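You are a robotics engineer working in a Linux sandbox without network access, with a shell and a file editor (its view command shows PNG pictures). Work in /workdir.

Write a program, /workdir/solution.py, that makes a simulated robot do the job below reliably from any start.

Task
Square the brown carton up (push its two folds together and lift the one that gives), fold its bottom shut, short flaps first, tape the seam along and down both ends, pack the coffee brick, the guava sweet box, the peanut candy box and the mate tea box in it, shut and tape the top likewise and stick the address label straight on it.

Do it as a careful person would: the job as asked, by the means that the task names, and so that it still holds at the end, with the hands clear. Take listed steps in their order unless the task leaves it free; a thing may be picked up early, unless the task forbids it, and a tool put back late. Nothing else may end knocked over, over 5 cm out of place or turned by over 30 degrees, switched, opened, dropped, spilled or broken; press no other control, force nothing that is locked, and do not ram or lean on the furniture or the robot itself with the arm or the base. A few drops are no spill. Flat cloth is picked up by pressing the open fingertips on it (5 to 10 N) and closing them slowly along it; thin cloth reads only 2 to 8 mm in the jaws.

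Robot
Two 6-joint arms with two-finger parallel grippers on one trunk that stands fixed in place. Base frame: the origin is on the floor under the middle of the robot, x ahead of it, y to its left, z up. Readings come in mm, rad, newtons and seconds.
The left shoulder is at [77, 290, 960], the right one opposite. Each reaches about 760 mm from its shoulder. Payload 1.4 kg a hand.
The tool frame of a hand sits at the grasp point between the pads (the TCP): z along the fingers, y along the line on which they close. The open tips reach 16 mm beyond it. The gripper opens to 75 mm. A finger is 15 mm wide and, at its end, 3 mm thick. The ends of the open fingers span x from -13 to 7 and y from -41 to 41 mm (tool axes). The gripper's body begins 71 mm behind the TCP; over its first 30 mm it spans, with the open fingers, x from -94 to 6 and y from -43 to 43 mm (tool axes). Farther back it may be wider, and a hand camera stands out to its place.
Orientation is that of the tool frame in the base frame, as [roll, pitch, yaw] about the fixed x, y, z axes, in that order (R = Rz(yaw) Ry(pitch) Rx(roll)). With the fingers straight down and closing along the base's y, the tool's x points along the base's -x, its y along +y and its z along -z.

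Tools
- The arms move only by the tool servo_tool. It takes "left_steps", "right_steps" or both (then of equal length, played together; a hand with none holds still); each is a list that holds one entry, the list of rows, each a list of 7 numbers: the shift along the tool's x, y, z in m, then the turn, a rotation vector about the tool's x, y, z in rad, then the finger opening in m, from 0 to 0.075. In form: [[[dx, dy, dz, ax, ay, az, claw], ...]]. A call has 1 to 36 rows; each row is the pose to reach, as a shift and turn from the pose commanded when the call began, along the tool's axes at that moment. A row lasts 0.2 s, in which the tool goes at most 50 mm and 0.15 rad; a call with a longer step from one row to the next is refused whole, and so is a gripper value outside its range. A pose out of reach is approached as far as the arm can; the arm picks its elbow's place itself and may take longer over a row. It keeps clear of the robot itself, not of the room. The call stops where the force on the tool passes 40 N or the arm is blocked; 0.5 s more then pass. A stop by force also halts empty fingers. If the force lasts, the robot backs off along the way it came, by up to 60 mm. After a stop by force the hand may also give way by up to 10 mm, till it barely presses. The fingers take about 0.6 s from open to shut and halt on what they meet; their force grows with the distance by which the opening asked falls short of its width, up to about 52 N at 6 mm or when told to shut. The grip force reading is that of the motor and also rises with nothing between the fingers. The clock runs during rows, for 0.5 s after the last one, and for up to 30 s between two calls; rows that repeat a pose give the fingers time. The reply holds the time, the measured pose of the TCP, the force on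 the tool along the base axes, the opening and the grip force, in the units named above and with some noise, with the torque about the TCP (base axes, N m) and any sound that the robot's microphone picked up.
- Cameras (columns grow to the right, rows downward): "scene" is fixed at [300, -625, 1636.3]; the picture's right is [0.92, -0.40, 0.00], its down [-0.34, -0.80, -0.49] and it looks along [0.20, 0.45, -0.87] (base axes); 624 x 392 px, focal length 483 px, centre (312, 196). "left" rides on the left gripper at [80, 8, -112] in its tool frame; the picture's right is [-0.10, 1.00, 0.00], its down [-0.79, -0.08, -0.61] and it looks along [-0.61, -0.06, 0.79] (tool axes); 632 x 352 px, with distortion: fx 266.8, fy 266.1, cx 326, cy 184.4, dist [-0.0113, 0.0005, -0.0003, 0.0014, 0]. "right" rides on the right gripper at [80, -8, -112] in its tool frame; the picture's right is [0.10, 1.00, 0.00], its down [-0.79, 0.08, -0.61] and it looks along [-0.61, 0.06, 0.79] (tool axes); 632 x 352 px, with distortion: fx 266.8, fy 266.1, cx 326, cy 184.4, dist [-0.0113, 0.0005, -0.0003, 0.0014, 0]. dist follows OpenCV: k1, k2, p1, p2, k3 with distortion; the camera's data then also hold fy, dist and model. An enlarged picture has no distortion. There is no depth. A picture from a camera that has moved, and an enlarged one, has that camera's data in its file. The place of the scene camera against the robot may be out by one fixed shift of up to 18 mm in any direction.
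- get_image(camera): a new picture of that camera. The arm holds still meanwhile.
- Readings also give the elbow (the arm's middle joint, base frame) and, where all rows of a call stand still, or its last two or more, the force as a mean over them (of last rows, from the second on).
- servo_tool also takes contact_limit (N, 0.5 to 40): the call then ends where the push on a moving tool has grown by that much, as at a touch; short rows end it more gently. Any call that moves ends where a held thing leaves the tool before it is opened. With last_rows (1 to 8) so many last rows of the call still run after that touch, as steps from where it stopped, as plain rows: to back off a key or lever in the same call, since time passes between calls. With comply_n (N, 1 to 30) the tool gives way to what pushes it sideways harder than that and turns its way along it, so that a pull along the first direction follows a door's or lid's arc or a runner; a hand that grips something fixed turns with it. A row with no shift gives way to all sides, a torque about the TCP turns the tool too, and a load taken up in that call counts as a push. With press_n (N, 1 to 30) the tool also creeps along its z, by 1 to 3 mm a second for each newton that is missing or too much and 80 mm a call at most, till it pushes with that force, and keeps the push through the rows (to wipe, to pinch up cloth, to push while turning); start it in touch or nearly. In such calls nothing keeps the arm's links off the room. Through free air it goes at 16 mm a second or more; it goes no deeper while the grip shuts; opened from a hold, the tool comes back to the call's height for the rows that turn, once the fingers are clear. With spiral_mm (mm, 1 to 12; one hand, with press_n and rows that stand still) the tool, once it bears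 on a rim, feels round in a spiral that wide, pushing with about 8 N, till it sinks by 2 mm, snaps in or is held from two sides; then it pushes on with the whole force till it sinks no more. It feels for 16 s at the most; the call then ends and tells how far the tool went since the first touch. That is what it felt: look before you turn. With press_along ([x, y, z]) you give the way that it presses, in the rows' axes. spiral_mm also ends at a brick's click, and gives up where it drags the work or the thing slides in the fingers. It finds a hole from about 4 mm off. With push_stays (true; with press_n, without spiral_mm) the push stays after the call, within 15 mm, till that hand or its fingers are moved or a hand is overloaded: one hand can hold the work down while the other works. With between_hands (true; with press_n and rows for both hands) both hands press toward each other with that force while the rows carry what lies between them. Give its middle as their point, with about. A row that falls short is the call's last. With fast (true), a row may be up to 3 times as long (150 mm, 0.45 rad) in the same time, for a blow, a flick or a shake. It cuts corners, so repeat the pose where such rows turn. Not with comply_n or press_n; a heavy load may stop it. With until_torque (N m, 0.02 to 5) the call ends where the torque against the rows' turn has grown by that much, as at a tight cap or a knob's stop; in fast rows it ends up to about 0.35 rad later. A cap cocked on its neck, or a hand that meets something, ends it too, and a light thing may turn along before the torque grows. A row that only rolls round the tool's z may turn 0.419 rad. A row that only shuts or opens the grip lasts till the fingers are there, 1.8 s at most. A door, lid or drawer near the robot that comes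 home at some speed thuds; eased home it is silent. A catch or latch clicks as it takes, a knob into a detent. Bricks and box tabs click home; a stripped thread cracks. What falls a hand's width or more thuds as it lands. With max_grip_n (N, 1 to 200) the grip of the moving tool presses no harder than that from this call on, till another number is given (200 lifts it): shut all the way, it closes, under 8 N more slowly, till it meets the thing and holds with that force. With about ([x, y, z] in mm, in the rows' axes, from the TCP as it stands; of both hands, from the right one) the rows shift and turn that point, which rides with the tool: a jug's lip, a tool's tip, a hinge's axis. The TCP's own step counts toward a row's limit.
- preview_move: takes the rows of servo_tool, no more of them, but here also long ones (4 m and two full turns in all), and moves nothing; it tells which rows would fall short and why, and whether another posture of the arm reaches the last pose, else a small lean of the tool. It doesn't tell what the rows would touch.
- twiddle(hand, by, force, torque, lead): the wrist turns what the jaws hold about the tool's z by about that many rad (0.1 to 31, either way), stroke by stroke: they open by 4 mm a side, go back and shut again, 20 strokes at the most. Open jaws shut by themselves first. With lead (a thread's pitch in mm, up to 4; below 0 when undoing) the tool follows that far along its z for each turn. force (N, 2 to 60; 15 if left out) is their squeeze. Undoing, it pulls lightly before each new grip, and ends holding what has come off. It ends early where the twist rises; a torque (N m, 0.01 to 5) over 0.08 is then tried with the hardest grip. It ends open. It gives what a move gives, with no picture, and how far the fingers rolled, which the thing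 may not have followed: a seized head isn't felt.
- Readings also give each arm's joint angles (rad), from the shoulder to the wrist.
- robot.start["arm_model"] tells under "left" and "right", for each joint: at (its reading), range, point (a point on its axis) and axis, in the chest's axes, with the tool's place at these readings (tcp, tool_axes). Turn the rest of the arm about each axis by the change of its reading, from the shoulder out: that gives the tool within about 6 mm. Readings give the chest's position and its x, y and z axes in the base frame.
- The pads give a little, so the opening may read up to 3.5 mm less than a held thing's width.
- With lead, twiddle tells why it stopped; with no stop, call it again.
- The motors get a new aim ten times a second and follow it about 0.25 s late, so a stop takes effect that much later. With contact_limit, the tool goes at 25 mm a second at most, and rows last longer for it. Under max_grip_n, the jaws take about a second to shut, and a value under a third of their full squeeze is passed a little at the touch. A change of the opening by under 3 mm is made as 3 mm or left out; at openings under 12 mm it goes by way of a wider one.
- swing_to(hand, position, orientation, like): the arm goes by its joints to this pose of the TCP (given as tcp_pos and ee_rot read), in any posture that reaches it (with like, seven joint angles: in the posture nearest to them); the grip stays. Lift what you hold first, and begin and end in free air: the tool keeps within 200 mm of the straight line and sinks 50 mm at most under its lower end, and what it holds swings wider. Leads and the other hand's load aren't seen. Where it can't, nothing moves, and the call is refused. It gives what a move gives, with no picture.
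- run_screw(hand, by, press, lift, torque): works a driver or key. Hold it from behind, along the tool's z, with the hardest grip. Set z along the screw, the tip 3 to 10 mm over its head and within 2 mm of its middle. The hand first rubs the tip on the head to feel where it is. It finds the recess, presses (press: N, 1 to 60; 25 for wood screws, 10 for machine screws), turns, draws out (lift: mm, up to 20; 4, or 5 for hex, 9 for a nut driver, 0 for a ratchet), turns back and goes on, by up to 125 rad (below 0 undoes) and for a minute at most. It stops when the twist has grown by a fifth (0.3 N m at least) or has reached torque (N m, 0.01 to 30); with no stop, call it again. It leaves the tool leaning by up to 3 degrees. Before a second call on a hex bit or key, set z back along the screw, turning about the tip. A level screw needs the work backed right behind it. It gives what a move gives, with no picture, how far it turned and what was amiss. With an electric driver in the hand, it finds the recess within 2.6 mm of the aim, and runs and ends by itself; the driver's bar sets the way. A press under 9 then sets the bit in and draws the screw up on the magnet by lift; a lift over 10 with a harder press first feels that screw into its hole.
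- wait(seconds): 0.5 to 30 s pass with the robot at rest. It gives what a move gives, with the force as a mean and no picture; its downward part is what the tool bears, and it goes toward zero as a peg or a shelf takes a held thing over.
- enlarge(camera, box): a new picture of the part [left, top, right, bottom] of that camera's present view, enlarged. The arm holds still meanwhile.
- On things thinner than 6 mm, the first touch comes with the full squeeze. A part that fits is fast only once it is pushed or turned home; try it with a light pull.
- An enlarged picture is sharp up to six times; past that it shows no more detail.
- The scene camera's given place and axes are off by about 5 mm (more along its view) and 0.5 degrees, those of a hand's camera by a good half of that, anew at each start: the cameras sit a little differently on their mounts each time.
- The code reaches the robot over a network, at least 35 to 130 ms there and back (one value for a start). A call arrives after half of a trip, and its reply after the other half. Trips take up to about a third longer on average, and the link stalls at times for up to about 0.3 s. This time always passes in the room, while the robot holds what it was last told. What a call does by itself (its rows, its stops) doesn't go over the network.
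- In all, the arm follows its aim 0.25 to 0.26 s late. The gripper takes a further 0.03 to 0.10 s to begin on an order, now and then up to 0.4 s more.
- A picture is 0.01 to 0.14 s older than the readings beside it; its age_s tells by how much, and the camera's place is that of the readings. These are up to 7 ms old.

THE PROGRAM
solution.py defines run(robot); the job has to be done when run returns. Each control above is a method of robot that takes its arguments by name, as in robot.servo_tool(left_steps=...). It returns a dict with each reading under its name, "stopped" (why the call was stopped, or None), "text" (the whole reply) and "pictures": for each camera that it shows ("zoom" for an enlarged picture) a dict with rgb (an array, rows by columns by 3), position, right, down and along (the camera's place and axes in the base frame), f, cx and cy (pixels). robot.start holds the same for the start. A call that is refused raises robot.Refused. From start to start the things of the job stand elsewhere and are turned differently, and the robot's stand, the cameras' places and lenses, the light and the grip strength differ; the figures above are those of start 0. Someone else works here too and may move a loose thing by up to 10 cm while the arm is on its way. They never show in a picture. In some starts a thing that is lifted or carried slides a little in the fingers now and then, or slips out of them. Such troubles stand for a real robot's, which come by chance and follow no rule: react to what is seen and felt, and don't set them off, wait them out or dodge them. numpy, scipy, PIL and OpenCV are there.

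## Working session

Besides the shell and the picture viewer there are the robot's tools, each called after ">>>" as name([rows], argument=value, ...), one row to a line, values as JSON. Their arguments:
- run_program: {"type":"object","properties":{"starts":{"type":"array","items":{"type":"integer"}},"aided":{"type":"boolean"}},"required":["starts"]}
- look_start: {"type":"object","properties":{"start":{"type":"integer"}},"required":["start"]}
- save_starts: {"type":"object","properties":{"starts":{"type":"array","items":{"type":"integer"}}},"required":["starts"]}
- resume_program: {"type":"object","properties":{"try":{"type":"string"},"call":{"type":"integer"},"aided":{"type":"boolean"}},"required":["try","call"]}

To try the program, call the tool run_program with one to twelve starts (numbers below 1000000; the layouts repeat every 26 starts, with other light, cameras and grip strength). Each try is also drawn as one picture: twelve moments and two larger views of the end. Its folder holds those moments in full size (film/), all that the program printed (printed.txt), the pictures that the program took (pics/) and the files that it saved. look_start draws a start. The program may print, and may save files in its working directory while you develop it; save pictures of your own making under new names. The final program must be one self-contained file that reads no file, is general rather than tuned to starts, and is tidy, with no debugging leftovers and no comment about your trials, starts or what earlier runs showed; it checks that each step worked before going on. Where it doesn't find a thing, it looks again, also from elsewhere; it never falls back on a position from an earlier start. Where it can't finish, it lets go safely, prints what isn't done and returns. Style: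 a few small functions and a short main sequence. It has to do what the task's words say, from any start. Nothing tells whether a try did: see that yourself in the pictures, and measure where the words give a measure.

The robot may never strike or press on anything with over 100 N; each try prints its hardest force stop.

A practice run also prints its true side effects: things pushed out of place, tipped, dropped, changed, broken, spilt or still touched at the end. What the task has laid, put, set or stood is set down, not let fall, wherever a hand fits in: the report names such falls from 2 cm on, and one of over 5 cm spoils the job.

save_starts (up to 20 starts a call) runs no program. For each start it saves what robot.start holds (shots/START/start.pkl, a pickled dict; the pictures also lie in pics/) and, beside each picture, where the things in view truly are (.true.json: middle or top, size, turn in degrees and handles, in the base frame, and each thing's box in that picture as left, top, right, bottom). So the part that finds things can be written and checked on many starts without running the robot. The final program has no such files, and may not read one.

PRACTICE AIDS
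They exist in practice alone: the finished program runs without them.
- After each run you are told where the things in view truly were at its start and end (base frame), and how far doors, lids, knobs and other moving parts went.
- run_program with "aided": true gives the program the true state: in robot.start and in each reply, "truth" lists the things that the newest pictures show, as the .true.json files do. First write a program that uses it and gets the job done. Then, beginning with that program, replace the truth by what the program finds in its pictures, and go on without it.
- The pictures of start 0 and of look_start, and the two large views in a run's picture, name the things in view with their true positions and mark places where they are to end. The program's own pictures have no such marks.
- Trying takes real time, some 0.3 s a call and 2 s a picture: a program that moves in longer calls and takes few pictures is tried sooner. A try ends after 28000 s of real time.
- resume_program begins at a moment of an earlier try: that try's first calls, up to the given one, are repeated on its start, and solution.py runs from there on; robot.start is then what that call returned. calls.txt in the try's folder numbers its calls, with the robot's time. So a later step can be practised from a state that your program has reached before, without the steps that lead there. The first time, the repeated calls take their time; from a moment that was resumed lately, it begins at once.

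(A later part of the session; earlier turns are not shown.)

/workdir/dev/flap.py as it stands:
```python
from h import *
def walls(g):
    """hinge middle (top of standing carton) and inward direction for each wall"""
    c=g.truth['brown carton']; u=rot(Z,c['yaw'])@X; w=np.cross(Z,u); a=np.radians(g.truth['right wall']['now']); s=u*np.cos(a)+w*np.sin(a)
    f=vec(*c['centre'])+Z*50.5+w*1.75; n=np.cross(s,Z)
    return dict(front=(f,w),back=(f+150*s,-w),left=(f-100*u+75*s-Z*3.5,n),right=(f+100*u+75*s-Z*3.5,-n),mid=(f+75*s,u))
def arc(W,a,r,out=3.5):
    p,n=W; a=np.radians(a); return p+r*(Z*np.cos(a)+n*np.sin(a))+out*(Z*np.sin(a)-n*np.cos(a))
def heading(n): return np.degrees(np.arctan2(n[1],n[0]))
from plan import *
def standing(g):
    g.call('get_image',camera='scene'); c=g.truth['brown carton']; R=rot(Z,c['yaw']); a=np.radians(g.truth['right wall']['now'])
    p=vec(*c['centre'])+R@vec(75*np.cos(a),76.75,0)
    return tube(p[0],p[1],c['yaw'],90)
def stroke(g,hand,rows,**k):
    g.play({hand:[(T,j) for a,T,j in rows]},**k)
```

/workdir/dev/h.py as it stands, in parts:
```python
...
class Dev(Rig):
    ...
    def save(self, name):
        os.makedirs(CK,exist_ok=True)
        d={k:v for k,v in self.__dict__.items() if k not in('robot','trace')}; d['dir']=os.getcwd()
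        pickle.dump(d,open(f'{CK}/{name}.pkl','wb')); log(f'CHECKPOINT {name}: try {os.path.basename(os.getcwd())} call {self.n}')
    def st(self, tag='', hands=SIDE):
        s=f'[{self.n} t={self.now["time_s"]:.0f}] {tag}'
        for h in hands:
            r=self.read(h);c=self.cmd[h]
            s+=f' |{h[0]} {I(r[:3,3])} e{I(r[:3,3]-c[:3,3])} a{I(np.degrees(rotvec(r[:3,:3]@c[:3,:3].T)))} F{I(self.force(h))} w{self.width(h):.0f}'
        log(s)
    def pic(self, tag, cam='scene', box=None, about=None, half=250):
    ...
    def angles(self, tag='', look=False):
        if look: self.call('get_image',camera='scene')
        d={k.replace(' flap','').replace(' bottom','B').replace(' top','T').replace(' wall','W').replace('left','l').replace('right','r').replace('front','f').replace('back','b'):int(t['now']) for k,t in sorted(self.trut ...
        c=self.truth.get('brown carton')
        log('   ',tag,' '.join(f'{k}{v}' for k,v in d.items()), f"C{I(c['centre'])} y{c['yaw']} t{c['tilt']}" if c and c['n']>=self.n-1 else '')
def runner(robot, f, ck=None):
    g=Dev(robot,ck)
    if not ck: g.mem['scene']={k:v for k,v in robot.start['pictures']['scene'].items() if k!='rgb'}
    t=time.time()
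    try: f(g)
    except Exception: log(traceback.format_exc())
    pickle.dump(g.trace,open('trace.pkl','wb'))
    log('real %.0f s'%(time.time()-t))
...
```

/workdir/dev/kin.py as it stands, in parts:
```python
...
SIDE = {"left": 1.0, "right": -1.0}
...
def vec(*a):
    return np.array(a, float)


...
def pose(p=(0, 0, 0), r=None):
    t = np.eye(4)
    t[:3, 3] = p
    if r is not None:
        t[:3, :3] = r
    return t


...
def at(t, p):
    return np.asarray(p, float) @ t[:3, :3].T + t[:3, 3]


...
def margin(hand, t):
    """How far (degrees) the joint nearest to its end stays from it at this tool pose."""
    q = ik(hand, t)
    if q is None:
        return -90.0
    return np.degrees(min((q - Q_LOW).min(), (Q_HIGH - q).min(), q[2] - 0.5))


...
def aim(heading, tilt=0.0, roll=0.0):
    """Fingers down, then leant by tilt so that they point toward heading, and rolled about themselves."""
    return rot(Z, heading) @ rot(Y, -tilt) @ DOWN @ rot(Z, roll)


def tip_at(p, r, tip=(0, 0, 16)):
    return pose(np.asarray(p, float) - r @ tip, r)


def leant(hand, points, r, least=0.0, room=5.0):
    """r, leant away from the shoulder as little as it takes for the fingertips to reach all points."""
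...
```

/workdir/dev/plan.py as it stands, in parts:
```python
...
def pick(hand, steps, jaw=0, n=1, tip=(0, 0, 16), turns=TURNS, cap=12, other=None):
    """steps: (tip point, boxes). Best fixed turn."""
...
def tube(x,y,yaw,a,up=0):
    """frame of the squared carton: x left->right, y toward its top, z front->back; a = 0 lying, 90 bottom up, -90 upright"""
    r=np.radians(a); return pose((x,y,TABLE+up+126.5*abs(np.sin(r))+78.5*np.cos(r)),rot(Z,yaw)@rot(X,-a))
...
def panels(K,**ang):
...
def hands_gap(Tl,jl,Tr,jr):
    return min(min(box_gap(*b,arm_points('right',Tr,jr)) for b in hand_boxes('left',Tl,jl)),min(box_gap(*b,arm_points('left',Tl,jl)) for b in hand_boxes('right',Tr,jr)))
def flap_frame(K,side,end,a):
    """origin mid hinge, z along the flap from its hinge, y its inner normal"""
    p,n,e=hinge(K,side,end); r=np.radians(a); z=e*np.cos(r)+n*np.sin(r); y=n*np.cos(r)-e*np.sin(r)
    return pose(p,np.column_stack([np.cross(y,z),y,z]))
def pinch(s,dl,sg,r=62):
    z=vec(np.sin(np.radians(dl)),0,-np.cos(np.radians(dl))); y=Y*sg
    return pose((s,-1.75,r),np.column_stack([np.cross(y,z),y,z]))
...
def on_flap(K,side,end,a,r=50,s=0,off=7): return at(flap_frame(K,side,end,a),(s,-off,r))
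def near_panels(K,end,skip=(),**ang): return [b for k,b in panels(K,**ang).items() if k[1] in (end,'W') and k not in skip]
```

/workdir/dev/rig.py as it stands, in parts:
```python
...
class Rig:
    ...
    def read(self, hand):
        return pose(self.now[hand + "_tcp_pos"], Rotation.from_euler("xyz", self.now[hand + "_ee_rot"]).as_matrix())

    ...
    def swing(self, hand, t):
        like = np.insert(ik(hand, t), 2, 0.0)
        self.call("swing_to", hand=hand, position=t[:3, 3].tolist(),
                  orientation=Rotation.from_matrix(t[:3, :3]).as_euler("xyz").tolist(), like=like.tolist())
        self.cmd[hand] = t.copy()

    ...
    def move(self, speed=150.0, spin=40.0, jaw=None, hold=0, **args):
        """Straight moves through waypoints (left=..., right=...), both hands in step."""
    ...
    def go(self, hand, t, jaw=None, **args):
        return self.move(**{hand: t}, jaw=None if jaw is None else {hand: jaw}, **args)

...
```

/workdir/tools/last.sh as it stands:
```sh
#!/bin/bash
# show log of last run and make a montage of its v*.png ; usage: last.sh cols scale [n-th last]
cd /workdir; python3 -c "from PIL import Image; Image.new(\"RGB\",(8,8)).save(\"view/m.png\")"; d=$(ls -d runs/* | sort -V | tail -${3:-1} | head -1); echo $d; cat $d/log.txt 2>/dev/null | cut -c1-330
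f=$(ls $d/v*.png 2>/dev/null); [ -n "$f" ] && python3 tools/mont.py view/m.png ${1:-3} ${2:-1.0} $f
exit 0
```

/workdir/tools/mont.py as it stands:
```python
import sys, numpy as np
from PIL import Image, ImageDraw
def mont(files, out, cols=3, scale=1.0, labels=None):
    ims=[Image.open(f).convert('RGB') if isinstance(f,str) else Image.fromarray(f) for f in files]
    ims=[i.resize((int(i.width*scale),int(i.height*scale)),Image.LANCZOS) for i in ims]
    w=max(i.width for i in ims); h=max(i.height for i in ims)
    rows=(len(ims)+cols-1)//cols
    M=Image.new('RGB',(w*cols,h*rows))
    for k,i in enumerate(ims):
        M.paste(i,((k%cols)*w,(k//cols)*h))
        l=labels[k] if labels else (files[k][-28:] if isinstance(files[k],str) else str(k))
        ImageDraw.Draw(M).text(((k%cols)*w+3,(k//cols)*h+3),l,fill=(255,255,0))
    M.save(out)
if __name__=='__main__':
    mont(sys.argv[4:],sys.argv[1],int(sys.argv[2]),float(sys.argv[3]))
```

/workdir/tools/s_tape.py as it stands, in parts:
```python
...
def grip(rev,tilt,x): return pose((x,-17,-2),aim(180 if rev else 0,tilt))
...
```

```bash
cd /workdir && cat >> dev/flap.py <<'E'
def up(h,T,d): p=at(T,(0,0,16))+Z*d; return tip_at(p,leant(h,p,T[:3,:3],room=8))
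def take(g,h,T,jaw=30):
    g.swing(h,up(h,T,48)); g.go(h,up(h,T,48),jaw=jaw); g.go(h,T,speed=60); g.grip(h,0)
def drop(g,h): g.grip(h,20); g.go(h,up(h,g.cmd[h],48))
def P(K,side,a,w,r=50,s=0,off=7,end='B'): return tip_at(on_flap(K,side,end,a,r,s,off),aim(*w))
E
cat > solution.py <<'E'
import sys; sys.path.insert(0,'/workdir/dev')
from flap import *
def over(g,h,K,side,w1,w2,s=0):
    T=P(K,side,22,w1,52,s,20); g.swing(h,up(h,T,50)); g.go(h,up(h,T,50),jaw=0); g.go(h,T)
    for A,w in (((30,40,50,60),w1),((70,80,90),w1),((100,110,120),w2),((130,140),w2),((150,),w2)):
        g.go(h,[P(K,side,a,w,48,s) for a in A],speed=60); g.st(A[-1],[h]); g.angles(look=True)
    g.pic('s',about=K[:3,3]+Z*50,half=150)
    g.go(h,[P(K,side,a,w2,48,s) for a in (135,120,105,90)]+[up(h,P(K,side,90,w2,48,s),105)],speed=80); g.angles('free',look=True)
def main(g):
    K=standing(g); g.go('right',up('right',g.cmd['right'],20)); g.swing('right',tip_at((400,-380,1000),aim(0,10)))
    take(g,'left',flap_frame(K,'b','B',0)@pinch(50,-50,-1))
    over(g,'right',K,'r',(65,30,0),(15,14,40),10)
    take(g,'right',flap_frame(K,'f','B',0)@pinch(65,20,1)); drop(g,'left')
    over(g,'left',K,'l',(-47,38,0),(-47,31,0)); drop(g,'right'); g.save('f3')
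    K=standing(g); W=dict(left=(-78,60,0),right=(45,40,90)); S=dict(left='b',right='f')
    for h in SIDE: g.swing(h,up(h,P(K,S[h],0,W[h],58,off=22),42))
    g.move(**{h:P(K,S[h],0,W[h],58,off=22) for h in SIDE},jaw=dict(left=0,right=0))
    for A in ((0,10,20,30),(40,50,60),(70,80,95)):
        g.move(**{h:[P(K,S[h],a,W[h],58 if a<50 else 45) for a in A] for h in SIDE},speed=60); g.st(A[-1]); g.angles(look=True)
    g.pic('s',about=K[:3,3]+Z*50,half=150); g.save('f4')
    g.move(**{h:[P(K,S[h],a,W[h],45,off=12) for a in (70,50,30)] for h in SIDE},speed=60); g.angles('free',look=True)
def run(robot): runner(robot,main,'f2')
E
python3 tools/dry.py 17 f2
```

```text
dry ok, sim time 55
```

>>> resume_program(try="044_start17", call=129, aided=true)

```text
start 17: the program ran to its end; ended at 191 s after 60 calls; force stops 0; side effects: none; picture: runs/047_start17/film.png
truly, at the start (base frame, mm): brown carton middle [487.0, -77.0, 742.0], turned -91.0 degrees; coffee brick middle [372.0, 210.0, 764.0], turned -85.0 degrees; brown carton inside top [442.0, -76.0, 818.0], turned -91.0 degrees; guava sweet box middle [378.0, 110.0, 761.0], turned -90.0 degrees; peanut candy box middle [458.0, 214.0, 763.0], turned -88.0 degrees; mate tea box middle [464.0, 115.0, 764.0], turned -84.0 degrees; address label middle [576.0, 105.0, 815.0], turned -91.0 degrees; pantry tray middle [418.0, 162.0, 746.0], turned -87.0 degrees; brown carton left bottom flap middle [403.0, -50.0, 748.0], turned to 0.0 degrees (shut 90.0, open 0.0); brown carton front bottom flap middle [398.0, -75.0, 742.0], turned to 0.0 degrees (shut 90.0, open 0.0); label feeder middle [609.0, 105.0, 777.0], turned -91.0 degrees; brown carton left wall middle [487.0, -52.0, 748.0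], turned to 2.0 degrees (shut 90.0, open 0.0); brown carton back bottom flap middle [395.0, -225.0, 751.0], turned to 0.0 degrees (shut 90.0, open 0.0); brown carton right bottom flap middle [398.0, -250.0, 744.0], turned to -0.0 degrees (shut 90.0, open 0.0); brown carton left top flap middle [572.0, -54.0, 748.0], turned to 0.0 degrees (shut 90.0, open 0.0); brown carton back wall middle [484.0, -227.0, 751.0], turned to 178.0 degrees (shut 90.0, open 0.0)
truly, at the end (base frame, mm): brown carton middle [473.0, -255.0, 866.0], turned -65.0 degrees; coffee brick middle [372.0, 210.0, 764.0], turned -85.0 degrees; guava sweet box middle [378.0, 110.0, 761.0], turned -90.0 degrees; peanut candy box middle [458.0, 214.0, 763.0], turned -88.0 degrees; mate tea box middle [464.0, 115.0, 764.0], turned -84.0 degrees; address label middle [576.0, 105.0, 815.0], turned -91.0 degrees; brown carton front bottom flap middle [472.0, -256.0, 955.0], turned to -1.5 degrees (shut 90.0, open 0.0); brown carton left bottom flap middle [508.0, -156.0, 949.0], turned to 21.8 degrees (shut 90.0, open 0.0); brown carton back bottom flap middle [622.0, -214.0, 955.0], turned to -1.2 degrees (shut 90.0, open 0.0); brown carton left wall middle [505.0, -142.0, 866.0], turned to 80.2 degrees (shut 90.0, open 0.0); brown carton back wall middle [621.0, -215.0, 866.0], turned to 99.8 degrees (shut 90.0, open 0.0); brown carton right bottom flap middle [590.0, -330.0, 951.0], turned to -3.2 degrees (shut 90.0, open 0.0); brown carton right wall middle [590.0, -327.0, 866.0], turned to 80.2 degrees (shut 90.0, open 0.0); brown carton front top flap middle [473.0, -256.0, 778.0], turned to -0.6 degrees (shut 90.0, open 0.0); brown carton left top flap middle [505.0, -142.0, 782.0], turned to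 0.0 degrees (shut 90.0, open 0.0); brown carton back top flap middle [620.0, -215.0, 778.0], turned to 1.4 degrees (shut 90.0, open 0.0)
truly, parts that move: brown carton left bottom flap turns from 90 (shut) to 0 (open) degrees: 0 at the start, 0 to 33.1 on the way, 21.8 at the end; brown carton front bottom flap turns from 90 (shut) to 0 (open) degrees: 0 at the start, -3.2 to 0.1 on the way, -1.5 at the end; brown carton left wall turns from 90 (shut) to 0 (open) degrees: 2 at the start, 2 to 100.7 on the way, 80.2 at the end; brown carton back bottom flap turns from 90 (shut) to 0 (open) degrees: 0 at the start, -3.5 to 0.8 on the way, -1.2 at the end; brown carton right bottom flap turns from 90 (shut) to 0 (open) degrees: -0 at the start, -22.3 to 22.5 on the way, -3.2 at the end; brown carton left top flap turns from 90 (shut) to 0 (open) degrees: 0 at the start, 0 to 0 on the way, 0 at the end; brown carton back wall turns from 90 (shut) to 0 (open) degrees: 178 at the start, 79.3 to 178 on the way, 99.8 at the end; brown carton right wall turns from 90 (shut) to 0 (open) degrees: 84.7 at the start, 79.7 to 100.7 on the way, 80.2 at the end
```

```bash
cd /workdir && tools/last.sh 2 1.0
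```

```text
runs/047_start17
[140 t=148] 60 |r (489,-232,956) e(-2,0,-2) a(0,1,1) F(3,-1,1) w0
     bB0 bW84 fB-1 fT1 lB30 lW95 rB21 rT0 rW95 C(414,-266,867) y-45.0 t90
[142 t=149] 90 |r (480,-224,933) e(-4,0,-2) a(0,1,1) F(3,-1,0) w0
     bB0 bW84 fB-1 fT1 lB29 lW95 rB21 rT0 rW95 C(414,-267,867) y-45.0 t90
[144 t=153] 120 |r (493,-206,928) e(7,14,17) a(3,-3,3) F(-7,7,25) w0
     bB-1 bT0 bW83 fB-1 lB29 lW96 rB20 rT0 rW96 C(417,-270,866) y-45.0 t90
[146 t=154] 140 |r (519,-222,915) e(27,5,18) a(1,-8,1) F(2,0,6) w0
     bB-1 bT1 bW82 fB-1 lB29 lW97 rB-21 rT0 rW97 C(420,-271,867) y-44.0 t90
[148 t=155] 150 |r (495,-229,894) e(-1,2,3) a(0,0,0) F(-2,2,3) w0
     bB-1 bT1 bW82 fB-1 lB29 lW97 rB-22 rT0 rW97 C(421,-272,867) y-44.0 t90
    free bB-1 bT1 bW82 fB-1 lB29 lT0 lW97 rB-3 rW97 C(422,-273,867) y-44.0 t90
[162 t=170] 60 |l (393,-131,956) e(-3,2,0) a(0,0,0) F(-2,4,0) w0
     bB-1 bW89 fB-1 fT0 lB21 lT0 lW90 rB-3 rW90 C(423,-272,867) y-53.0 t90
[164 t=171] 90 |l (400,-139,935) e(-2,2,2) a(0,0,0) F(-1,0,1) w0
     bB-1 bW89 fB-1 fT0 lB21 lT0 lW90 rB-3 rW90 C(423,-272,867) y-53.0 t90
[166 t=173] 120 |l (400,-136,906) e(-2,4,-4) a(1,0,0) F(2,-4,1) w0
     bB-1 bW100 fB-1 fT0 lB21 lT0 lW79 rB-3 rW79 C(424,-272,867) y-53.0 t90
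[168 t=174] 140 |l (394,-129,891) e(-2,4,-4) a(1,0,0) F(2,-3,0) w0
     bB-1 bW100 fB-1 fT0 lB21 lT0 lW79 rB-3 rW79 C(424,-272,867) y-53.0 t90
[170 t=175] 150 |l (390,-125,885) e(-2,3,-4) a(1,0,0) F(3,-4,1) w0
     bB-1 bW100 fB-1 fT0 lB21 lT0 lW79 rB-3 rW79 C(424,-272,867) y-53.0 t90
    free bB-1 bW100 fB-1 fT0 lB21 lW79 rB-3 rT0 rW79 C(424,-272,867) y-53.0 t90
CHECKPOINT f3: try 047_start17 call 176
!! reach left [-10. -90. -90.]
  # 180 left hand out of reach, approached as far as the arm can: row 2 (row 2: the arm is stretched; short by 12.0 mm and 0.087 rad)
!! reach left [-90. -90. -90. -90. -90.]
[181 t=186] 30 |l (529,-191,994) e(-3,2,15) a(-7,-7,-1) F(4,-4,1) w0 |r (441,-273,998) e(-3,3,15) a(0,0,1) F(-3,1,0) w0
     bB-1 bW98 fB-1 fT0 lB21 lT0 lW81 rB-3 rW81 C(467,-258,866) y-68.0 t90
!! reach left [-90. -90. -90. -90.]
[183 t=187] 60 |l (526,-204,983) e(4,-4,29) a(-9,-9,-1) F(3,-2,3) w0 |r (452,-268,974) e(-3,1,16) a(0,0,0) F(1,-1,0) w0
     bB-1 bW98 fB-1 fT0 lB25 lT0 lW81 rB-3 rW81 C(467,-258,866) y-68.0 t90
!! reach left [-90. -90.  -5.]
[185 t=189] 95 |l (527,-217,976) e(13,-11,48) a(-11,-12,0) F(1,1,7) w0 |r (456,-261,948) e(-7,2,15) a(1,1,0) F(-3,-1,2) w0
     bB-1 bW99 fB-3 fT-1 lB33 lT0 lW80 rB-3 rW80 C(471,-256,866) y-66.0 t90
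CHECKPOINT f4: try 047_start17 call 187
!! reach left [-90. -90. -90. -90. -90. -90. -90.]
    free bB-1 bW99 fB-1 fT0 lB21 lT0 lW80 rB-3 rW80 C(473,-255,866) y-65.0 t90
real 100 s
```

View /workdir/view/m.png

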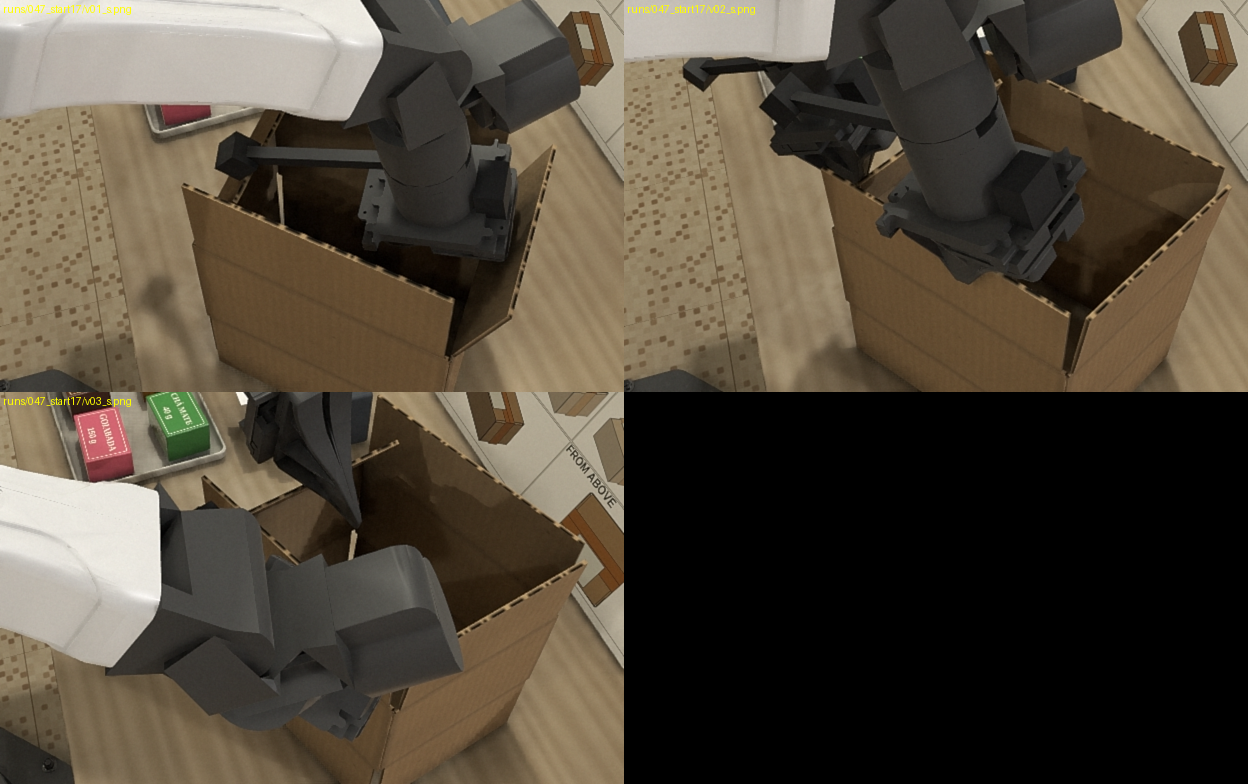

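```bash
cd /workdir && python3 - <<'E'
s=open('/workdir/dev/flap.py').read()
s=s.replace("    return tube(p[0],p[1],c['yaw'],90)\n","""    K=tube(p[0],p[1],c['yaw'],90); g.mem['K']=K; g.mem['ang']={k[0]+k.split()[1][0].upper():t['now'] for k,t in g.truth.items() if 'flap' in k}; flaps(g); return K
def flaps(g,skip=(),**a):
    g.mem['ang'].update(a); g.mem['panels']={k:b for k,b in panels(g.mem['K'],**g.mem['ang']).items() if k not in skip}
""")
s=s.replace("g.go(h,T,speed=60); g.grip(h,0)","g.go(h,T,speed=60); g.grip(h,0); g.angles('took',look=True)")
open('/workdir/dev/flap.py','w').write(s)
s=open('solution.py').read()
s=s.replace("g.go(h,T)\n","g.go(h,T); flaps(g,skip=[side+'B'])\n").replace("speed=80); g.angles('free',look=True)\ndef","speed=80); g.angles('free',look=True); flaps(g,**{side+'B':80})\ndef")
open('solution.py','w').write(s)
E
python3 tools/dry.py 17 f2
```

```text
!! near 135 left lB 5
!! near 136 left lB 5 bB 0
!! near 145 right fB 6
!! near 149 right rW 2 fB 4
!! near 157 right fB 1
!! near 159 left lB 5
!! near 172 left lW 2
!! near 183 left bB -1
!! near 183 right fB -1
!! near 185 left lB -2 bB -1
!! near 185 right fB -2
!! near 187 left lB -2 bB -2
!! near 187 right rB 5 fB -2
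!! near 190 left lB -1 bB -2
!! near 190 right rB 6 fB -2
dry ok, sim time 55
```

```bash
cd /workdir && python3 - <<'E'
s=open('solution.py').read()
a=s.index("    K=standing(g); g.go('right',up"); b=s.index("    over(g,'right'")
s=s[:a]+"""    K=standing(g); c=g.truth['back wall']['centre']; K[:2,3]=(vec(*c)-K[:3,2]*76.75)[:2]; flaps(g,skip=['bB'])
    F=lambda a:flap_frame(K,'r','B',a)@pinch(-15,30,1)
    take(g,'right',pose(-K[:3,0]*14)@F(0),40); flaps(g,skip=['rB','bB'])
    g.go('right',[F(a) for a in range(0,51,10)],spin=30); g.angles(look=True); g.go('right',F(25),spin=30); drop(g,'right'); flaps(g,skip=['bB'],rB=22); g.angles(look=True)
"""+s[b:]
s=s.replace("def over(g,h,K,side,w1,w2,s=0):\n    T=P(K,side,22,","def over(g,h,K,side,w1,w2,s=0,a0=22):\n    T=P(K,side,a0,").replace("((30,40,50,60),w1)","(range(a0+8,61,10),w1)").replace("(-47,31,0))","(-47,31,0),-10,0)").replace("main,'f2'","main,'pin0'").replace("(15,14,40),10","(15,14,40),15")
open('solution.py','w').write(s)
E
python3 tools/dry.py 17 pin0
```

```text
!! near 93 right rB 2
!! near 95 right fB 4
!! near 97 right fB 4
!! hands 99 3
!! hands swing 101 3
!! near 106 right fB 5
!! near 108 right fB 5
!! hands 108 2
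!! near 112 right rW 2
!! near 120 right fB 2
!! near 135 left lW 1
!! near 146 left bB -1
!! near 146 right fB -1
!! near 148 left lB 3 bB -1
!! near 148 right fB -1
!! near 150 left lB -2 bB -2
!! near 150 right fB -2
!! near 153 left lB -2 bB -2
!! near 153 right fB -2
dry ok, sim time 59
```

```bash
cd /workdir && python3 - <<'E'
s=open('solution.py').read()
s=s.replace("drop(g,'right'); flaps(g,skip=['bB'],rB=22)","g.grip('right',20); g.go('right',up('right',pose(F(25)[:3,3],F(5)[:3,:3]),50)); flaps(g,skip=['bB'],rB=22)").replace("(15,14,40),15","(30,20,60),10")
open('solution.py','w').write(s)
E
python3 tools/dry.py 17 pin0 | head -12
```

```text
!! near 93 right rB 2
!! near 95 right fB 4
!! near 97 right fB 4
!! near 108 right fB 4
!! hands 108 9
!! near 110 right fB 3
!! near 112 right rW 1 fB 3
!! near 115 right fB 5
!! near 120 right fB 2
!! near 135 left lW 1
!! near 146 left bB -1
!! near 146 right fB -1
```

>>> resume_program(try="042_start17", call=88, aided=true)

```text
start 17: the program ran to its end; ended at 158 s after 66 calls; force stops 0; side effects: wj carton back bottom is still touched; wj carton front bottom is still touched; picture: runs/048_start17/film.png
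truly, at the start (base frame, mm): brown carton middle [487.0, -77.0, 742.0], turned -91.0 degrees; coffee brick middle [372.0, 210.0, 764.0], turned -85.0 degrees; brown carton inside top [442.0, -76.0, 818.0], turned -91.0 degrees; guava sweet box middle [378.0, 110.0, 761.0], turned -90.0 degrees; peanut candy box middle [458.0, 214.0, 763.0], turned -88.0 degrees; mate tea box middle [464.0, 115.0, 764.0], turned -84.0 degrees; address label middle [576.0, 105.0, 815.0], turned -91.0 degrees; pantry tray middle [418.0, 162.0, 746.0], turned -87.0 degrees; brown carton left bottom flap middle [403.0, -50.0, 748.0], turned to 0.0 degrees (shut 90.0, open 0.0); brown carton front bottom flap middle [398.0, -75.0, 742.0], turned to 0.0 degrees (shut 90.0, open 0.0); label feeder middle [609.0, 105.0, 777.0], turned -91.0 degrees; brown carton left wall middle [487.0, -52.0, 748.0], turned to 2.0 degrees (shut 90.0, open 0.0); brown carton back bottom flap middle [395.0, -225.0, 751.0], turned to 0.0 degrees (shut 90.0, open 0.0); brown carton right bottom flap middle [398.0, -250.0, 744.0], turned to -0.0 degrees (shut 90.0, open 0.0); brown carton left top flap middle [572.0, -54.0, 748.0], turned to 0.0 degrees (shut 90.0, open 0.0); brown carton back wall middle [484.0, -227.0, 751.0], turned to 178.0 degrees (shut 90.0, open 0.0)
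truly, at the end (base frame, mm): brown carton middle [375.0, -166.0, 866.0], turned -58.0 degrees; coffee brick middle [372.0, 210.0, 764.0], turned -85.0 degrees; brown carton inside top [436.0, -127.0, 918.0], turned -58.0 degrees; guava sweet box middle [378.0, 110.0, 761.0], turned -90.0 degrees; peanut candy box middle [458.0, 214.0, 763.0], turned -88.0 degrees; mate tea box middle [464.0, 115.0, 764.0], turned -84.0 degrees; address label middle [576.0, 105.0, 815.0], turned -91.0 degrees; brown carton back bottom flap middle [519.0, -195.0, 965.0], turned to -2.5 degrees (shut 90.0, open 0.0); brown carton front bottom flap middle [369.0, -170.0, 955.0], turned to 1.5 degrees (shut 90.0, open 0.0); brown carton right bottom flap middle [497.0, -265.0, 956.0], turned to 6.4 degrees (shut 90.0, open 0.0); brown carton back wall middle [525.0, -191.0, 877.0], turned to 132.9 degrees (shut 90.0, open 0.0); brown carton left bottom flap middle [390.0, -95.0, 956.0], turned to -1.3 degrees (shut 90.0, open 0.0); brown carton right wall middle [503.0, -265.0, 871.0], turned to 47.1 degrees (shut 90.0, open 0.0); brown carton left wall middle [397.0, -92.0, 872.0], turned to 47.1 degrees (shut 90.0, open 0.0); brown carton right top flap middle [510.0, -260.0, 787.0], turned to 0.0 degrees (shut 90.0, open 0.0); brown carton front top flap middle [382.0, -161.0, 778.0], turned to -0.2 degrees (shut 90.0, open 0.0)
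truly, parts that move: brown carton left bottom flap turns from 90 (shut) to 0 (open) degrees: 0 at the start, -2.4 to 7.6 on the way, -1.3 at the end; brown carton front bottom flap turns from 90 (shut) to 0 (open) degrees: 0 at the start, -3.5 to 9.5 on the way, 1.5 at the end; brown carton left wall turns from 90 (shut) to 0 (open) degrees: 2 at the start, 2 to 86.5 on the way, 47.1 at the end; brown carton back bottom flap turns from 90 (shut) to 0 (open) degrees: 0 at the start, -10.3 to 0 on the way, -2.5 at the end; brown carton right bottom flap turns from 90 (shut) to 0 (open) degrees: -0 at the start, -1.6 to 46.8 on the way, 6.4 at the end; brown carton left top flap turns from 90 (shut) to 0 (open) degrees: 0 at the start, 0 to 0 on the way, 0 at the end; brown carton back wall turns from 90 (shut) to 0 (open) degrees: 178 at the start, 93.5 to 178 on the way, 132.9 at the end; brown carton right wall turns from 90 (shut) to 0 (open) degrees: 79.7 at the start, 21.5 to 86.5 on the way, 47.1 at the end
```

```bash
cd /workdir && tools/last.sh 2 0.8
```

```text
runs/048_start17
    took bB-2 bT0 bW97 fB0 lB0 lW82 rB-1 rT0 rW82 C(389,-240,867) y-41.0 t90
     bB-2 bW95 fB0 fT2 lB0 lW85 rB46 rT0 rW85 C(392,-247,866) y-42.0 t90
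     bB-2 bT0 bW93 fB0 lB0 lT0 lW86 rB15 rW86 C(399,-249,867) y-41.0 t90
[104 t=114] 60 |r (517,-244,960) e(12,-8,2) a(-2,-3,0) F(4,-4,6) w0
     bB-2 bT0 bW102 fB0 lB0 lW77 rB22 rT0 rW77 C(382,-230,867) y-41.0 t90
[106 t=115] 90 |r (522,-244,942) e(25,-14,8) a(-4,-7,0) F(5,-7,6) w0
     bB-3 bT0 bW103 fB0 lB0 lW76 rB23 rT0 rW76 C(381,-229,867) y-41.0 t90
[108 t=118] 120 |r (525,-245,919) e(27,-18,9) a(-5,-7,-1) F(3,-7,6) w0
     bB-3 bT2 bW105 fB0 lB0 lW74 rB22 rT0 rW74 C(380,-226,867) y-40.0 t90
[110 t=120] 140 |r (530,-246,907) e(25,-13,11) a(-3,-6,-2) F(3,-6,10) w0
     bB-3 bT2 bW105 fB0 lB0 lW74 rB22 rT0 rW74 C(380,-226,867) y-40.0 t90
[112 t=121] 150 |r (532,-247,900) e(23,-10,9) a(-2,-6,-2) F(0,-5,7) w0
     bB-3 bT1 bW105 fB0 lB0 lW75 rB22 rT0 rW75 C(380,-226,867) y-40.0 t90
    free bB-4 bT0 bW107 fB0 fT0 lB0 lT0 lW72 rB22 rT0 rW72 C(369,-222,867) y-41.0 t90
    took bB-4 bT0 bW107 fB0 fT0 lB0 lT0 lW72 rB21 rT0 rW72 C(369,-222,867) y-41.0 t90
[127 t=137] 58 |l (405,-134,958) e(-2,5,0) a(1,0,0) F(-3,5,2) w0
     bB-7 bT0 bW131 fB-1 fT0 lB5 lT0 lW48 rB13 rT0 rW48 C(383,-223,866) y-50.0 t90
[129 t=138] 90 |l (414,-142,937) e(-2,5,4) a(1,0,1) F(-1,3,3) w0
     bB-7 bT0 bW133 fB-3 fT0 lB7 lT0 lW46 rB12 rT0 rW46 C(382,-227,866) y-51.0 t90
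[131 t=140] 120 |l (416,-144,909) e(2,3,0) a(1,-1,1) F(4,-2,4) w0
     bB-10 bT0 bW144 fB-3 fT0 lB5 lT0 lW35 rB13 rT0 rW35 C(382,-229,866) y-51.0 t90
[133 t=141] 140 |l (409,-136,891) e(1,5,-4) a(1,0,1) F(3,-3,1) w0
     bB-10 bT0 bW144 fB-2 fT0 lB4 lT0 lW35 rB13 rT0 rW35 C(380,-231,866) y-49.0 t90
[135 t=142] 150 |l (407,-135,890) e(5,2,0) a(0,-1,1) F(4,-2,3) w0
     bB-10 bT0 bW144 fB-1 fT1 lB3 lT0 lW35 rB13 rT0 rW35 C(379,-231,866) y-49.0 t90
    free bB-9 bT0 bW143 fB-1 fT0 lB1 lT0 lW36 rB13 rT0 rW36 C(378,-233,867) y-47.0 t90
CHECKPOINT f3: try 048_start17 call 141
[146 t=152] 30 |l (508,-143,977) e(17,9,-2) a(1,-3,3) F(9,1,2) w0 |r (391,-239,979) e(-15,0,-4) a(0,3,1) F(-7,-4,1) w0
     bB-6 bT0 bW120 fB9 fT0 lB-2 lT0 lW59 rB16 rT0 rW59 C(377,-222,866) y-45.0 t90
[148 t=154] 60 |l (488,-156,953) e(6,5,-1) a(1,-1,1) F(3,0,1) w0 |r (409,-230,958) e(-7,1,0) a(0,1,1) F(-1,-2,1) w0
     bB-3 bT0 bW148 fB3 fT0 lB-1 lW31 rB5 rW31 C(365,-180,866) y-39.0 t90
[150 t=156] 95 |l (477,-164,932) e(3,3,3) a(0,-1,1) F(1,1,2) w0 |r (417,-224,932) e(-6,1,0) a(0,1,1) F(-2,-1,2) w0
     bB-2 bT0 bW158 fB2 lB-1 lW21 rB4 rT0 rW21 C(365,-168,866) y-37.0 t90
CHECKPOINT f4: try 048_start17 call 152
    free bB-2 bW132 fB1 fT0 lB-1 lT0 lW47 rB6 rT0 rW47 C(375,-166,866) y-58.0 t85
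real 114 s
```

View /workdir/view/m.png

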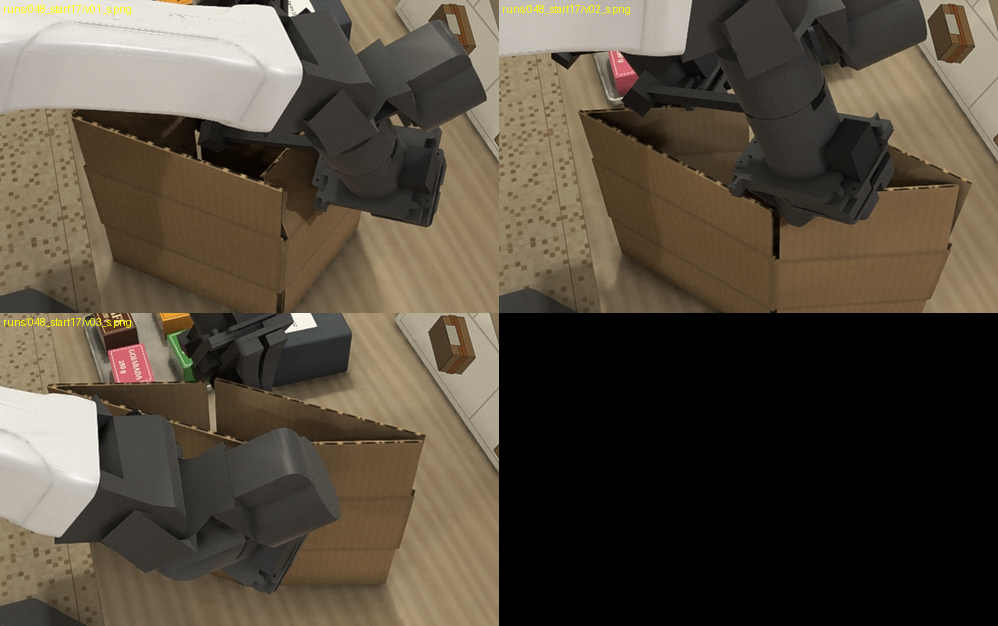

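```bash
cd /workdir
cat > /tmp/s.py <<'E'
import sys,pickle; sys.path.insert(0,'/workdir/dev')
from flap import *
for cx,cy in ((400,-200),(450,-200),(480,-190),(450,-250)):
 for yaw in (-50,-65,-80,-90,-100):
  s=f'{cx},{cy} {yaw}: '
  for dz in (0,-70):
    K=pose((0,0,dz))@tube(cx,cy,yaw,90)
    for h,side,hd in (('left','l',yaw),('right','r',yaw+180)):
        s+=' '.join('%3d'%margin(h,P(K,side,a,(hd,t,0),50)) for a,t in ((0,50),(60,45),(90,40),(140,35)))+' | '
  print(s)
E
python3 /tmp/s.py
```

```text
400,-200 -50:  73  54  45  48 | -90 -35 -19 -17 |  63  64  55  55 | -90 -24 -19 -17 | 
400,-200 -65:  72  53  45  47 | -43 -17  -6  -4 |  64  64  55  55 | -22 -12  -6  -4 | 
400,-200 -80:  60  45  37  40 | -18  -1   8  10 |  60  56  48  48 | -10   2   8  10 | 
400,-200 -90:  51  35  27  30 |  -6   9  18  21 |  51  47  40  40 |   0  14  20  21 | 
400,-200 -100:  32  18   9  15 |   5  20  28  33 |  44  34  27  28 |  11  27  33  33 | 
450,-200 -50:  65  44  33  35 | -90 -90 -90 -22 |  70  54  44  44 | -90 -90 -19 -17 | 
450,-200 -65:  62  41  30  32 | -90 -90 -16  -4 |  72  52  42  41 | -90 -13  -6  -4 | 
450,-200 -80:  49  29  17  20 | -29  -8   2  11 |  57  42  32  32 | -11   3   9  11 | 
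450,-200 -90:  33  11  -9   1 | -10   5  14  22 |  46  29  19  19 |   2  16  21  22 | 
450,-200 -100:   0 -90 -90 -90 |   4  19  26  32 |  24   5 -90 -90 |  15  29  34  34 | 
480,-190 -50:  62  39  27  29 | -90 -90 -90 -90 |  72  50  39  39 | -90 -90 -90 -90 | 
480,-190 -65:  57  34  22  24 | -90 -90 -90 -12 |  67  46  35  35 | -90 -90  -8  -2 | 
480,-190 -80:  41  18   1   7 | -90 -13  -1   8 |  53  34  22  22 | -18   2  11  12 | 
480,-190 -90:  21 -90 -90 -90 | -13   3  12  20 |  37  17   1   2 |   2  18  23  24 | 
480,-190 -100: -90 -90 -90 -90 |   5  18  25  31 |   5 -90 -90 -90 |  19  32  36  36 | 
450,-250 -50:  52  24   4   8 | -90 -90 -90 -30 |  62  37  23  22 | -90 -90 -25 -23 | 
450,-250 -65:  50  22   0   5 | -90 -90 -22 -11 |  60  36  21  20 | -90 -21 -13 -11 | 
450,-250 -80:  37   3 -90 -90 | -90 -16  -4   3 |  49  24   6   5 | -22  -4   1   3 | 
450,-250 -90:  18 -90 -90 -90 | -21  -3   6  13 |  34   5 -90 -90 |  -5   6  12  13 | 
450,-250 -100: -90 -90 -90 -90 |  -5  10  18  25 |   3 -90 -90 -90 |   5  19  24  25 | 
```

```bash
cd /workdir && cat > /tmp/s.py <<'E'
import sys,pickle; sys.path.insert(0,'/workdir/dev')
from flap import *
K=tube(420,-200,-88,90)
T=[(h, t, r) for t in range(0, 81, 10) for h in range(-180, 180, 15) for r in range(-180, 180, 30)]
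for hand,side,ss in (('left','b',(0,50)),('right','f',(0,50)),('left','f',(0,-50)),('right','b',(0,-50))):
  for s in ss:
    st=[(on_flap(K,side,'B',a,55,s),near_panels(K,'B',lB=85,rB=85,**{side+'B':a})) for a in (0,45,90)]
    print(hand,side,s,pick(hand,st,n=3,turns=T))
E
python3 /tmp/s.py
```

```text
left b 0 [(-0.5, (-60, 70, 30), 49, -1, 99), (-0.5, (-60, 70, 0), 45, -1, 99), (-0.5, (-75, 60, -30), 4, -1, 99)]
left b 50 [(0.7, (-90, 60, -120), 10, 1, 99), (0.6, (-90, 50, -150), 4, 1, 99), (0.5, (-60, 60, -90), 38, 0, 99)]
right f 0 [(8.8, (0, 40, -90), 42, 8, 99), (8.5, (0, 50, -90), 32, 8, 99), (8.4, (15, 50, 90), 25, 8, 99)]
right f 50 [(8.7, (0, 40, -90), 37, 8, 99), (8.2, (0, 40, 90), 27, 8, 99), (7.8, (15, 50, -90), 22, 8, 99)]
left f 0 [(6.7, (-30, 50, 90), 37, 6, 99), (6.7, (-30, 50, 60), 30, 6, 99), (6.6, (-30, 50, 30), 28, 6, 99)]
left f -50 [(8.0, (-15, 50, 90), 38, 8, 99), (6.9, (-30, 50, 60), 51, 6, 99), (6.8, (-30, 50, 90), 52, 6, 99)]
right b 0 [(3.1, (30, 20, 30), 20, 3, 99), (2.8, (0, 20, 0), 21, 3, 99), (2.6, (60, 30, 60), 22, 2, 99)]
right b -50 [(3.1, (30, 20, 30), 20, 3, 99), (2.8, (0, 20, 0), 23, 3, 99), (2.6, (-30, 20, -30), 15, 2, 99)]
```

```bash
cd /workdir && cat >> dev/flap.py <<'E'
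import h as _h
def need(g,**lim):
    if _h.DRY: return
    for k,(lo,hi) in lim.items():
        v=[t['now'] for n,t in g.truth.items() if 'now' in t and n[0]+n.split()[1][0].upper()==k][0]
        if not lo<=v<=hi: g.pic('fail',about=g.mem['K'][:3,3]+Z*50,half=170); raise SystemError(f'{k}={v}')
def dry_set(g,K,**a):
    if _h.DRY: g.mem['K']=K; flaps(g,**a); return K
    return standing(g)
E
cat > solution.py <<'E'
import sys; sys.path.insert(0,'/workdir/dev')
from flap import *
def main(g):
    K=standing(g); G=pinch(0,25,1)
    take(g,'right',flap_frame(K,'f','B',0)@G); g.mem['panels']=None
    K=tube(420,-200,-88,90); g.go('right',flap_frame(K,'f','B',0)@G,speed=50,spin=20); drop(g,'right'); K=dry_set(g,K); g.angles()
    S=dict(left='l',right='r'); y=heading(K[:3,0])
    def W(h,a): return (y+np.interp(a,(20,90),(10,6)) if h=='left' else y+np.interp(a,(20,80),(165,178)),np.interp(a,(20,90,140),(45,40,34)),0)
    def Q(h,a,off=7): return P(K,S[h],a,W(h,a),np.interp(a,(60,100),(52,46)),0,off)
    for h in ('right','left'): g.swing(h,up(h,Q(h,22,24),45))
    g.move(**{h:up(h,Q(h,22,24),45) for h in SIDE},jaw=dict(left=0,right=0)); g.move(**{h:Q(h,22,22) for h in SIDE}); flaps(g,skip=['lB','rB'])
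    for A in ((30,40,50,60),(70,80,90,100),(110,120),(130,140),(150,)):
        g.move(**{h:[Q(h,a) for a in A] for h in SIDE},speed=60); g.st(A[-1]); g.angles(look=True); need(g,rB=(min(A[-1]-30,110),200))
    g.pic('s',about=K[:3,3]+Z*50,half=150)
    g.move(**{h:[Q(h,a) for a in (135,120,105,90,70)]+[up(h,Q(h,70),75)] for h in SIDE},speed=80); g.angles('free',look=True); g.save('f3')
    K=dry_set(g,K,lB=80,rB=80); W=dict(left=(-30,50,60),right=(20,15,20)); S=dict(left='f',right='b')
    for h in ('right','left'): g.swing(h,up(h,P(K,S[h],0,W[h],58,off=22),42))
    g.move(**{h:P(K,S[h],0,W[h],58,off=22) for h in SIDE}); flaps(g,skip=['fB','bB'])
    for A in ((0,10,20,30),(40,50,60),(70,80,95)):
        g.move(**{h:[P(K,S[h],a,W[h],58 if a<50 else 45) for a in A] for h in SIDE},speed=60); g.st(A[-1]); g.angles(look=True); need(g,bB=(A[-1]-35,200))
    g.pic('s',about=K[:3,3]+Z*50,half=150); g.save('f4')
    g.move(**{h:[P(K,S[h],a,W[h],45,off=12) for a in (70,50,30)] for h in SIDE},speed=60); g.angles('free',look=True)
def run(robot): runner(robot,main,'f2')
E
python3 tools/dry.py 17 f2
```

```text
!! near 134 right fB 1
!! near 149 left lW 5
!! near 149 right rW 5
!! near 151 left lW -2
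!! near 151 right rW -1
!! hands swing 157 6
!! near 158 right bB 6
!! hands 161 -11
!! hands 163 -15
!! hands 166 -15
dry ok, sim time 36
```

```bash
cd /workdir && cat > /tmp/s.py <<'E'
import sys,pickle; sys.path.insert(0,'/workdir/dev')
from flap import *
K=tube(420,-200,-88,90)
T=[(h, t, r) for t in range(0, 81, 10) for h in range(-180, 180, 15) for r in range(-180, 180, 30)]
A=(0,45,90); RR=(58,55,45)
for S in (dict(left='b',right='f'),dict(left='f',right='b')):
  for kx in (-60,0):
    sv={h:kx*(1 if S[h]=='f' else -1) for h in SIDE}
    C={h:pick(h,[(on_flap(K,S[h],'B',a,r,sv[h],9),near_panels(K,'B',lB=85,rB=85,bB=a,fB=a)) for a,r in zip(A,RR)],n=25,turns=T) for h in SIDE}
    out=[]
    for l in C['left']:
        for r in C['right']:
            d=hands_gap(P(K,S['left'],90,l[1],45,sv['left']),0,P(K,S['right'],90,r[1],45,sv['right']),0)
            out.append((round(min(l[0],r[0],d/4),1),l[1:4],r[1:4],round(d)))
    out.sort(reverse=True); print(S,kx); [print('  ',o) for o in out[:3]]
E
time python3 /tmp/s.py
```

```text
{'left': 'b', 'right': 'f'} -60
   (2.2, ((-105, 80, 0), 15, 2), ((45, 50, -30), 36, 7), 53)
   (2.2, ((-105, 80, 0), 15, 2), ((30, 50, -30), 35, 8), 51)
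   (2.2, ((-105, 80, 0), 15, 2), ((30, 50, -60), 31, 8), 56)
{'left': 'b', 'right': 'f'} 0
   (0.3, ((-60, 50, 60), 14, 0), ((30, 40, 120), 22, 9), 5)
   (np.float64(0.1), ((-60, 50, 60), 14, 0), ((15, 50, 90), 23, 10), 1)
   (0.0, ((-75, 60, 30), 23, 0), ((45, 50, -30), 35, 8), 8)
{'left': 'f', 'right': 'b'} -60
   (2.0, ((0, 60, 90), 25, 8), ((75, 40, 30), 23, 2), 44)
   (2.0, ((0, 60, 0), 32, 7), ((75, 40, 30), 23, 2), 13)
   (2.0, ((0, 50, 0), 25, 7), ((75, 40, 30), 23, 2), 10)
{'left': 'f', 'right': 'b'} 0
   (np.float64(2.0), ((-45, 60, 90), 39, 7), ((30, 30, 30), 37, 2), 8)
   (1.9, ((-15, 60, 90), 29, 8), ((75, 40, 30), 16, 2), 45)
   (1.9, ((-15, 60, 0), 36, 7), ((75, 40, 30), 16, 2), 16)
real	0m31.890s
user	0m31.828s
sys	0m0.044s
```

```bash
cd /workdir && sed -i "s/W=dict(left=(-30,50,60),right=(20,15,20))/W=dict(left=(-15,60,90),right=(75,40,30))/; s/(130,140),(150,))/(130,140),(147,))/" solution.py && python3 tools/dry.py 17 f2
```

```text
!! near 134 right fB 1
!! near 149 left lW 5
!! near 149 right rW 5
!! near 151 left lW 0
!! near 151 right rW 1
!! near 158 right bB 2
!! near 163 left rB 5
!! near 163 right rB 4
dry ok, sim time 36
```

>>> resume_program(try="044_start17", call=129, aided=true)

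```text
start 17: the program ran to its end; ended at 163 s after 30 calls; force stops 0; side effects: none; picture: runs/049_start17/film.png
truly, at the start (base frame, mm): brown carton middle [487.0, -77.0, 742.0], turned -91.0 degrees; coffee brick middle [372.0, 210.0, 764.0], turned -85.0 degrees; brown carton inside top [442.0, -76.0, 818.0], turned -91.0 degrees; guava sweet box middle [378.0, 110.0, 761.0], turned -90.0 degrees; peanut candy box middle [458.0, 214.0, 763.0], turned -88.0 degrees; mate tea box middle [464.0, 115.0, 764.0], turned -84.0 degrees; address label middle [576.0, 105.0, 815.0], turned -91.0 degrees; pantry tray middle [418.0, 162.0, 746.0], turned -87.0 degrees; brown carton left bottom flap middle [403.0, -50.0, 748.0], turned to 0.0 degrees (shut 90.0, open 0.0); brown carton front bottom flap middle [398.0, -75.0, 742.0], turned to 0.0 degrees (shut 90.0, open 0.0); label feeder middle [609.0, 105.0, 777.0], turned -91.0 degrees; brown carton left wall middle [487.0, -52.0, 748.0], turned to 2.0 degrees (shut 90.0, open 0.0); brown carton back bottom flap middle [395.0, -225.0, 751.0], turned to 0.0 degrees (shut 90.0, open 0.0); brown carton right bottom flap middle [398.0, -250.0, 744.0], turned to -0.0 degrees (shut 90.0, open 0.0); brown carton left top flap middle [572.0, -54.0, 748.0], turned to 0.0 degrees (shut 90.0, open 0.0); brown carton back wall middle [484.0, -227.0, 751.0], turned to 178.0 degrees (shut 90.0, open 0.0)
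truly, at the end (base frame, mm): brown carton middle [353.0, -206.0, 866.0], turned -95.0 degrees; coffee brick middle [372.0, 210.0, 764.0], turned -85.0 degrees; brown carton inside top [429.0, -213.0, 911.0], turned -95.0 degrees; guava sweet box middle [378.0, 110.0, 761.0], turned -90.0 degrees; peanut candy box middle [458.0, 214.0, 763.0], turned -88.0 degrees; mate tea box middle [464.0, 115.0, 764.0], turned -84.0 degrees; address label middle [576.0, 105.0, 815.0], turned -91.0 degrees; brown carton back bottom flap middle [506.0, -227.0, 955.0], turned to -1.5 degrees (shut 90.0, open 0.0); brown carton left bottom flap middle [433.0, -151.0, 925.0], turned to 71.8 degrees (shut 90.0, open 0.0); brown carton front bottom flap middle [352.0, -206.0, 955.0], turned to -1.5 degrees (shut 90.0, open 0.0); brown carton right bottom flap middle [424.0, -282.0, 926.0], turned to 70.3 degrees (shut 90.0, open 0.0); brown carton left wall middle [438.0, -115.0, 866.0], turned to 87.4 degrees (shut 90.0, open 0.0); brown carton back wall middle [505.0, -227.0, 866.0], turned to 92.6 degrees (shut 90.0, open 0.0); brown carton right wall middle [419.0, -318.0, 866.0], turned to 87.4 degrees (shut 90.0, open 0.0); brown carton left top flap middle [438.0, -115.0, 782.0], turned to 0.0 degrees (shut 90.0, open 0.0); brown carton back top flap middle [505.0, -227.0, 778.0], turned to 0.7 degrees (shut 90.0, open 0.0)
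truly, parts that move: brown carton left bottom flap turns from 90 (shut) to 0 (open) degrees: 0 at the start, 0 to 137 on the way, 71.8 at the end; brown carton front bottom flap turns from 90 (shut) to 0 (open) degrees: 0 at the start, -3.6 to 0 on the way, -1.5 at the end; brown carton left wall turns from 90 (shut) to 0 (open) degrees: 2 at the start, 2 to 87.4 on the way, 87.4 at the end; brown carton back bottom flap turns from 90 (shut) to 0 (open) degrees: 0 at the start, -2.3 to 0 on the way, -1.5 at the end; brown carton right bottom flap turns from 90 (shut) to 0 (open) degrees: -0 at the start, -0 to 132 on the way, 70.3 at the end; brown carton left top flap turns from 90 (shut) to 0 (open) degrees: 0 at the start, 0 to 0 on the way, 0 at the end; brown carton back wall turns from 90 (shut) to 0 (open) degrees: 178 at the start, 92.6 to 178 on the way, 92.6 at the end; brown carton right wall turns from 90 (shut) to 0 (open) degrees: 84.7 at the start, 83.4 to 87.4 on the way, 87.4 at the end
```

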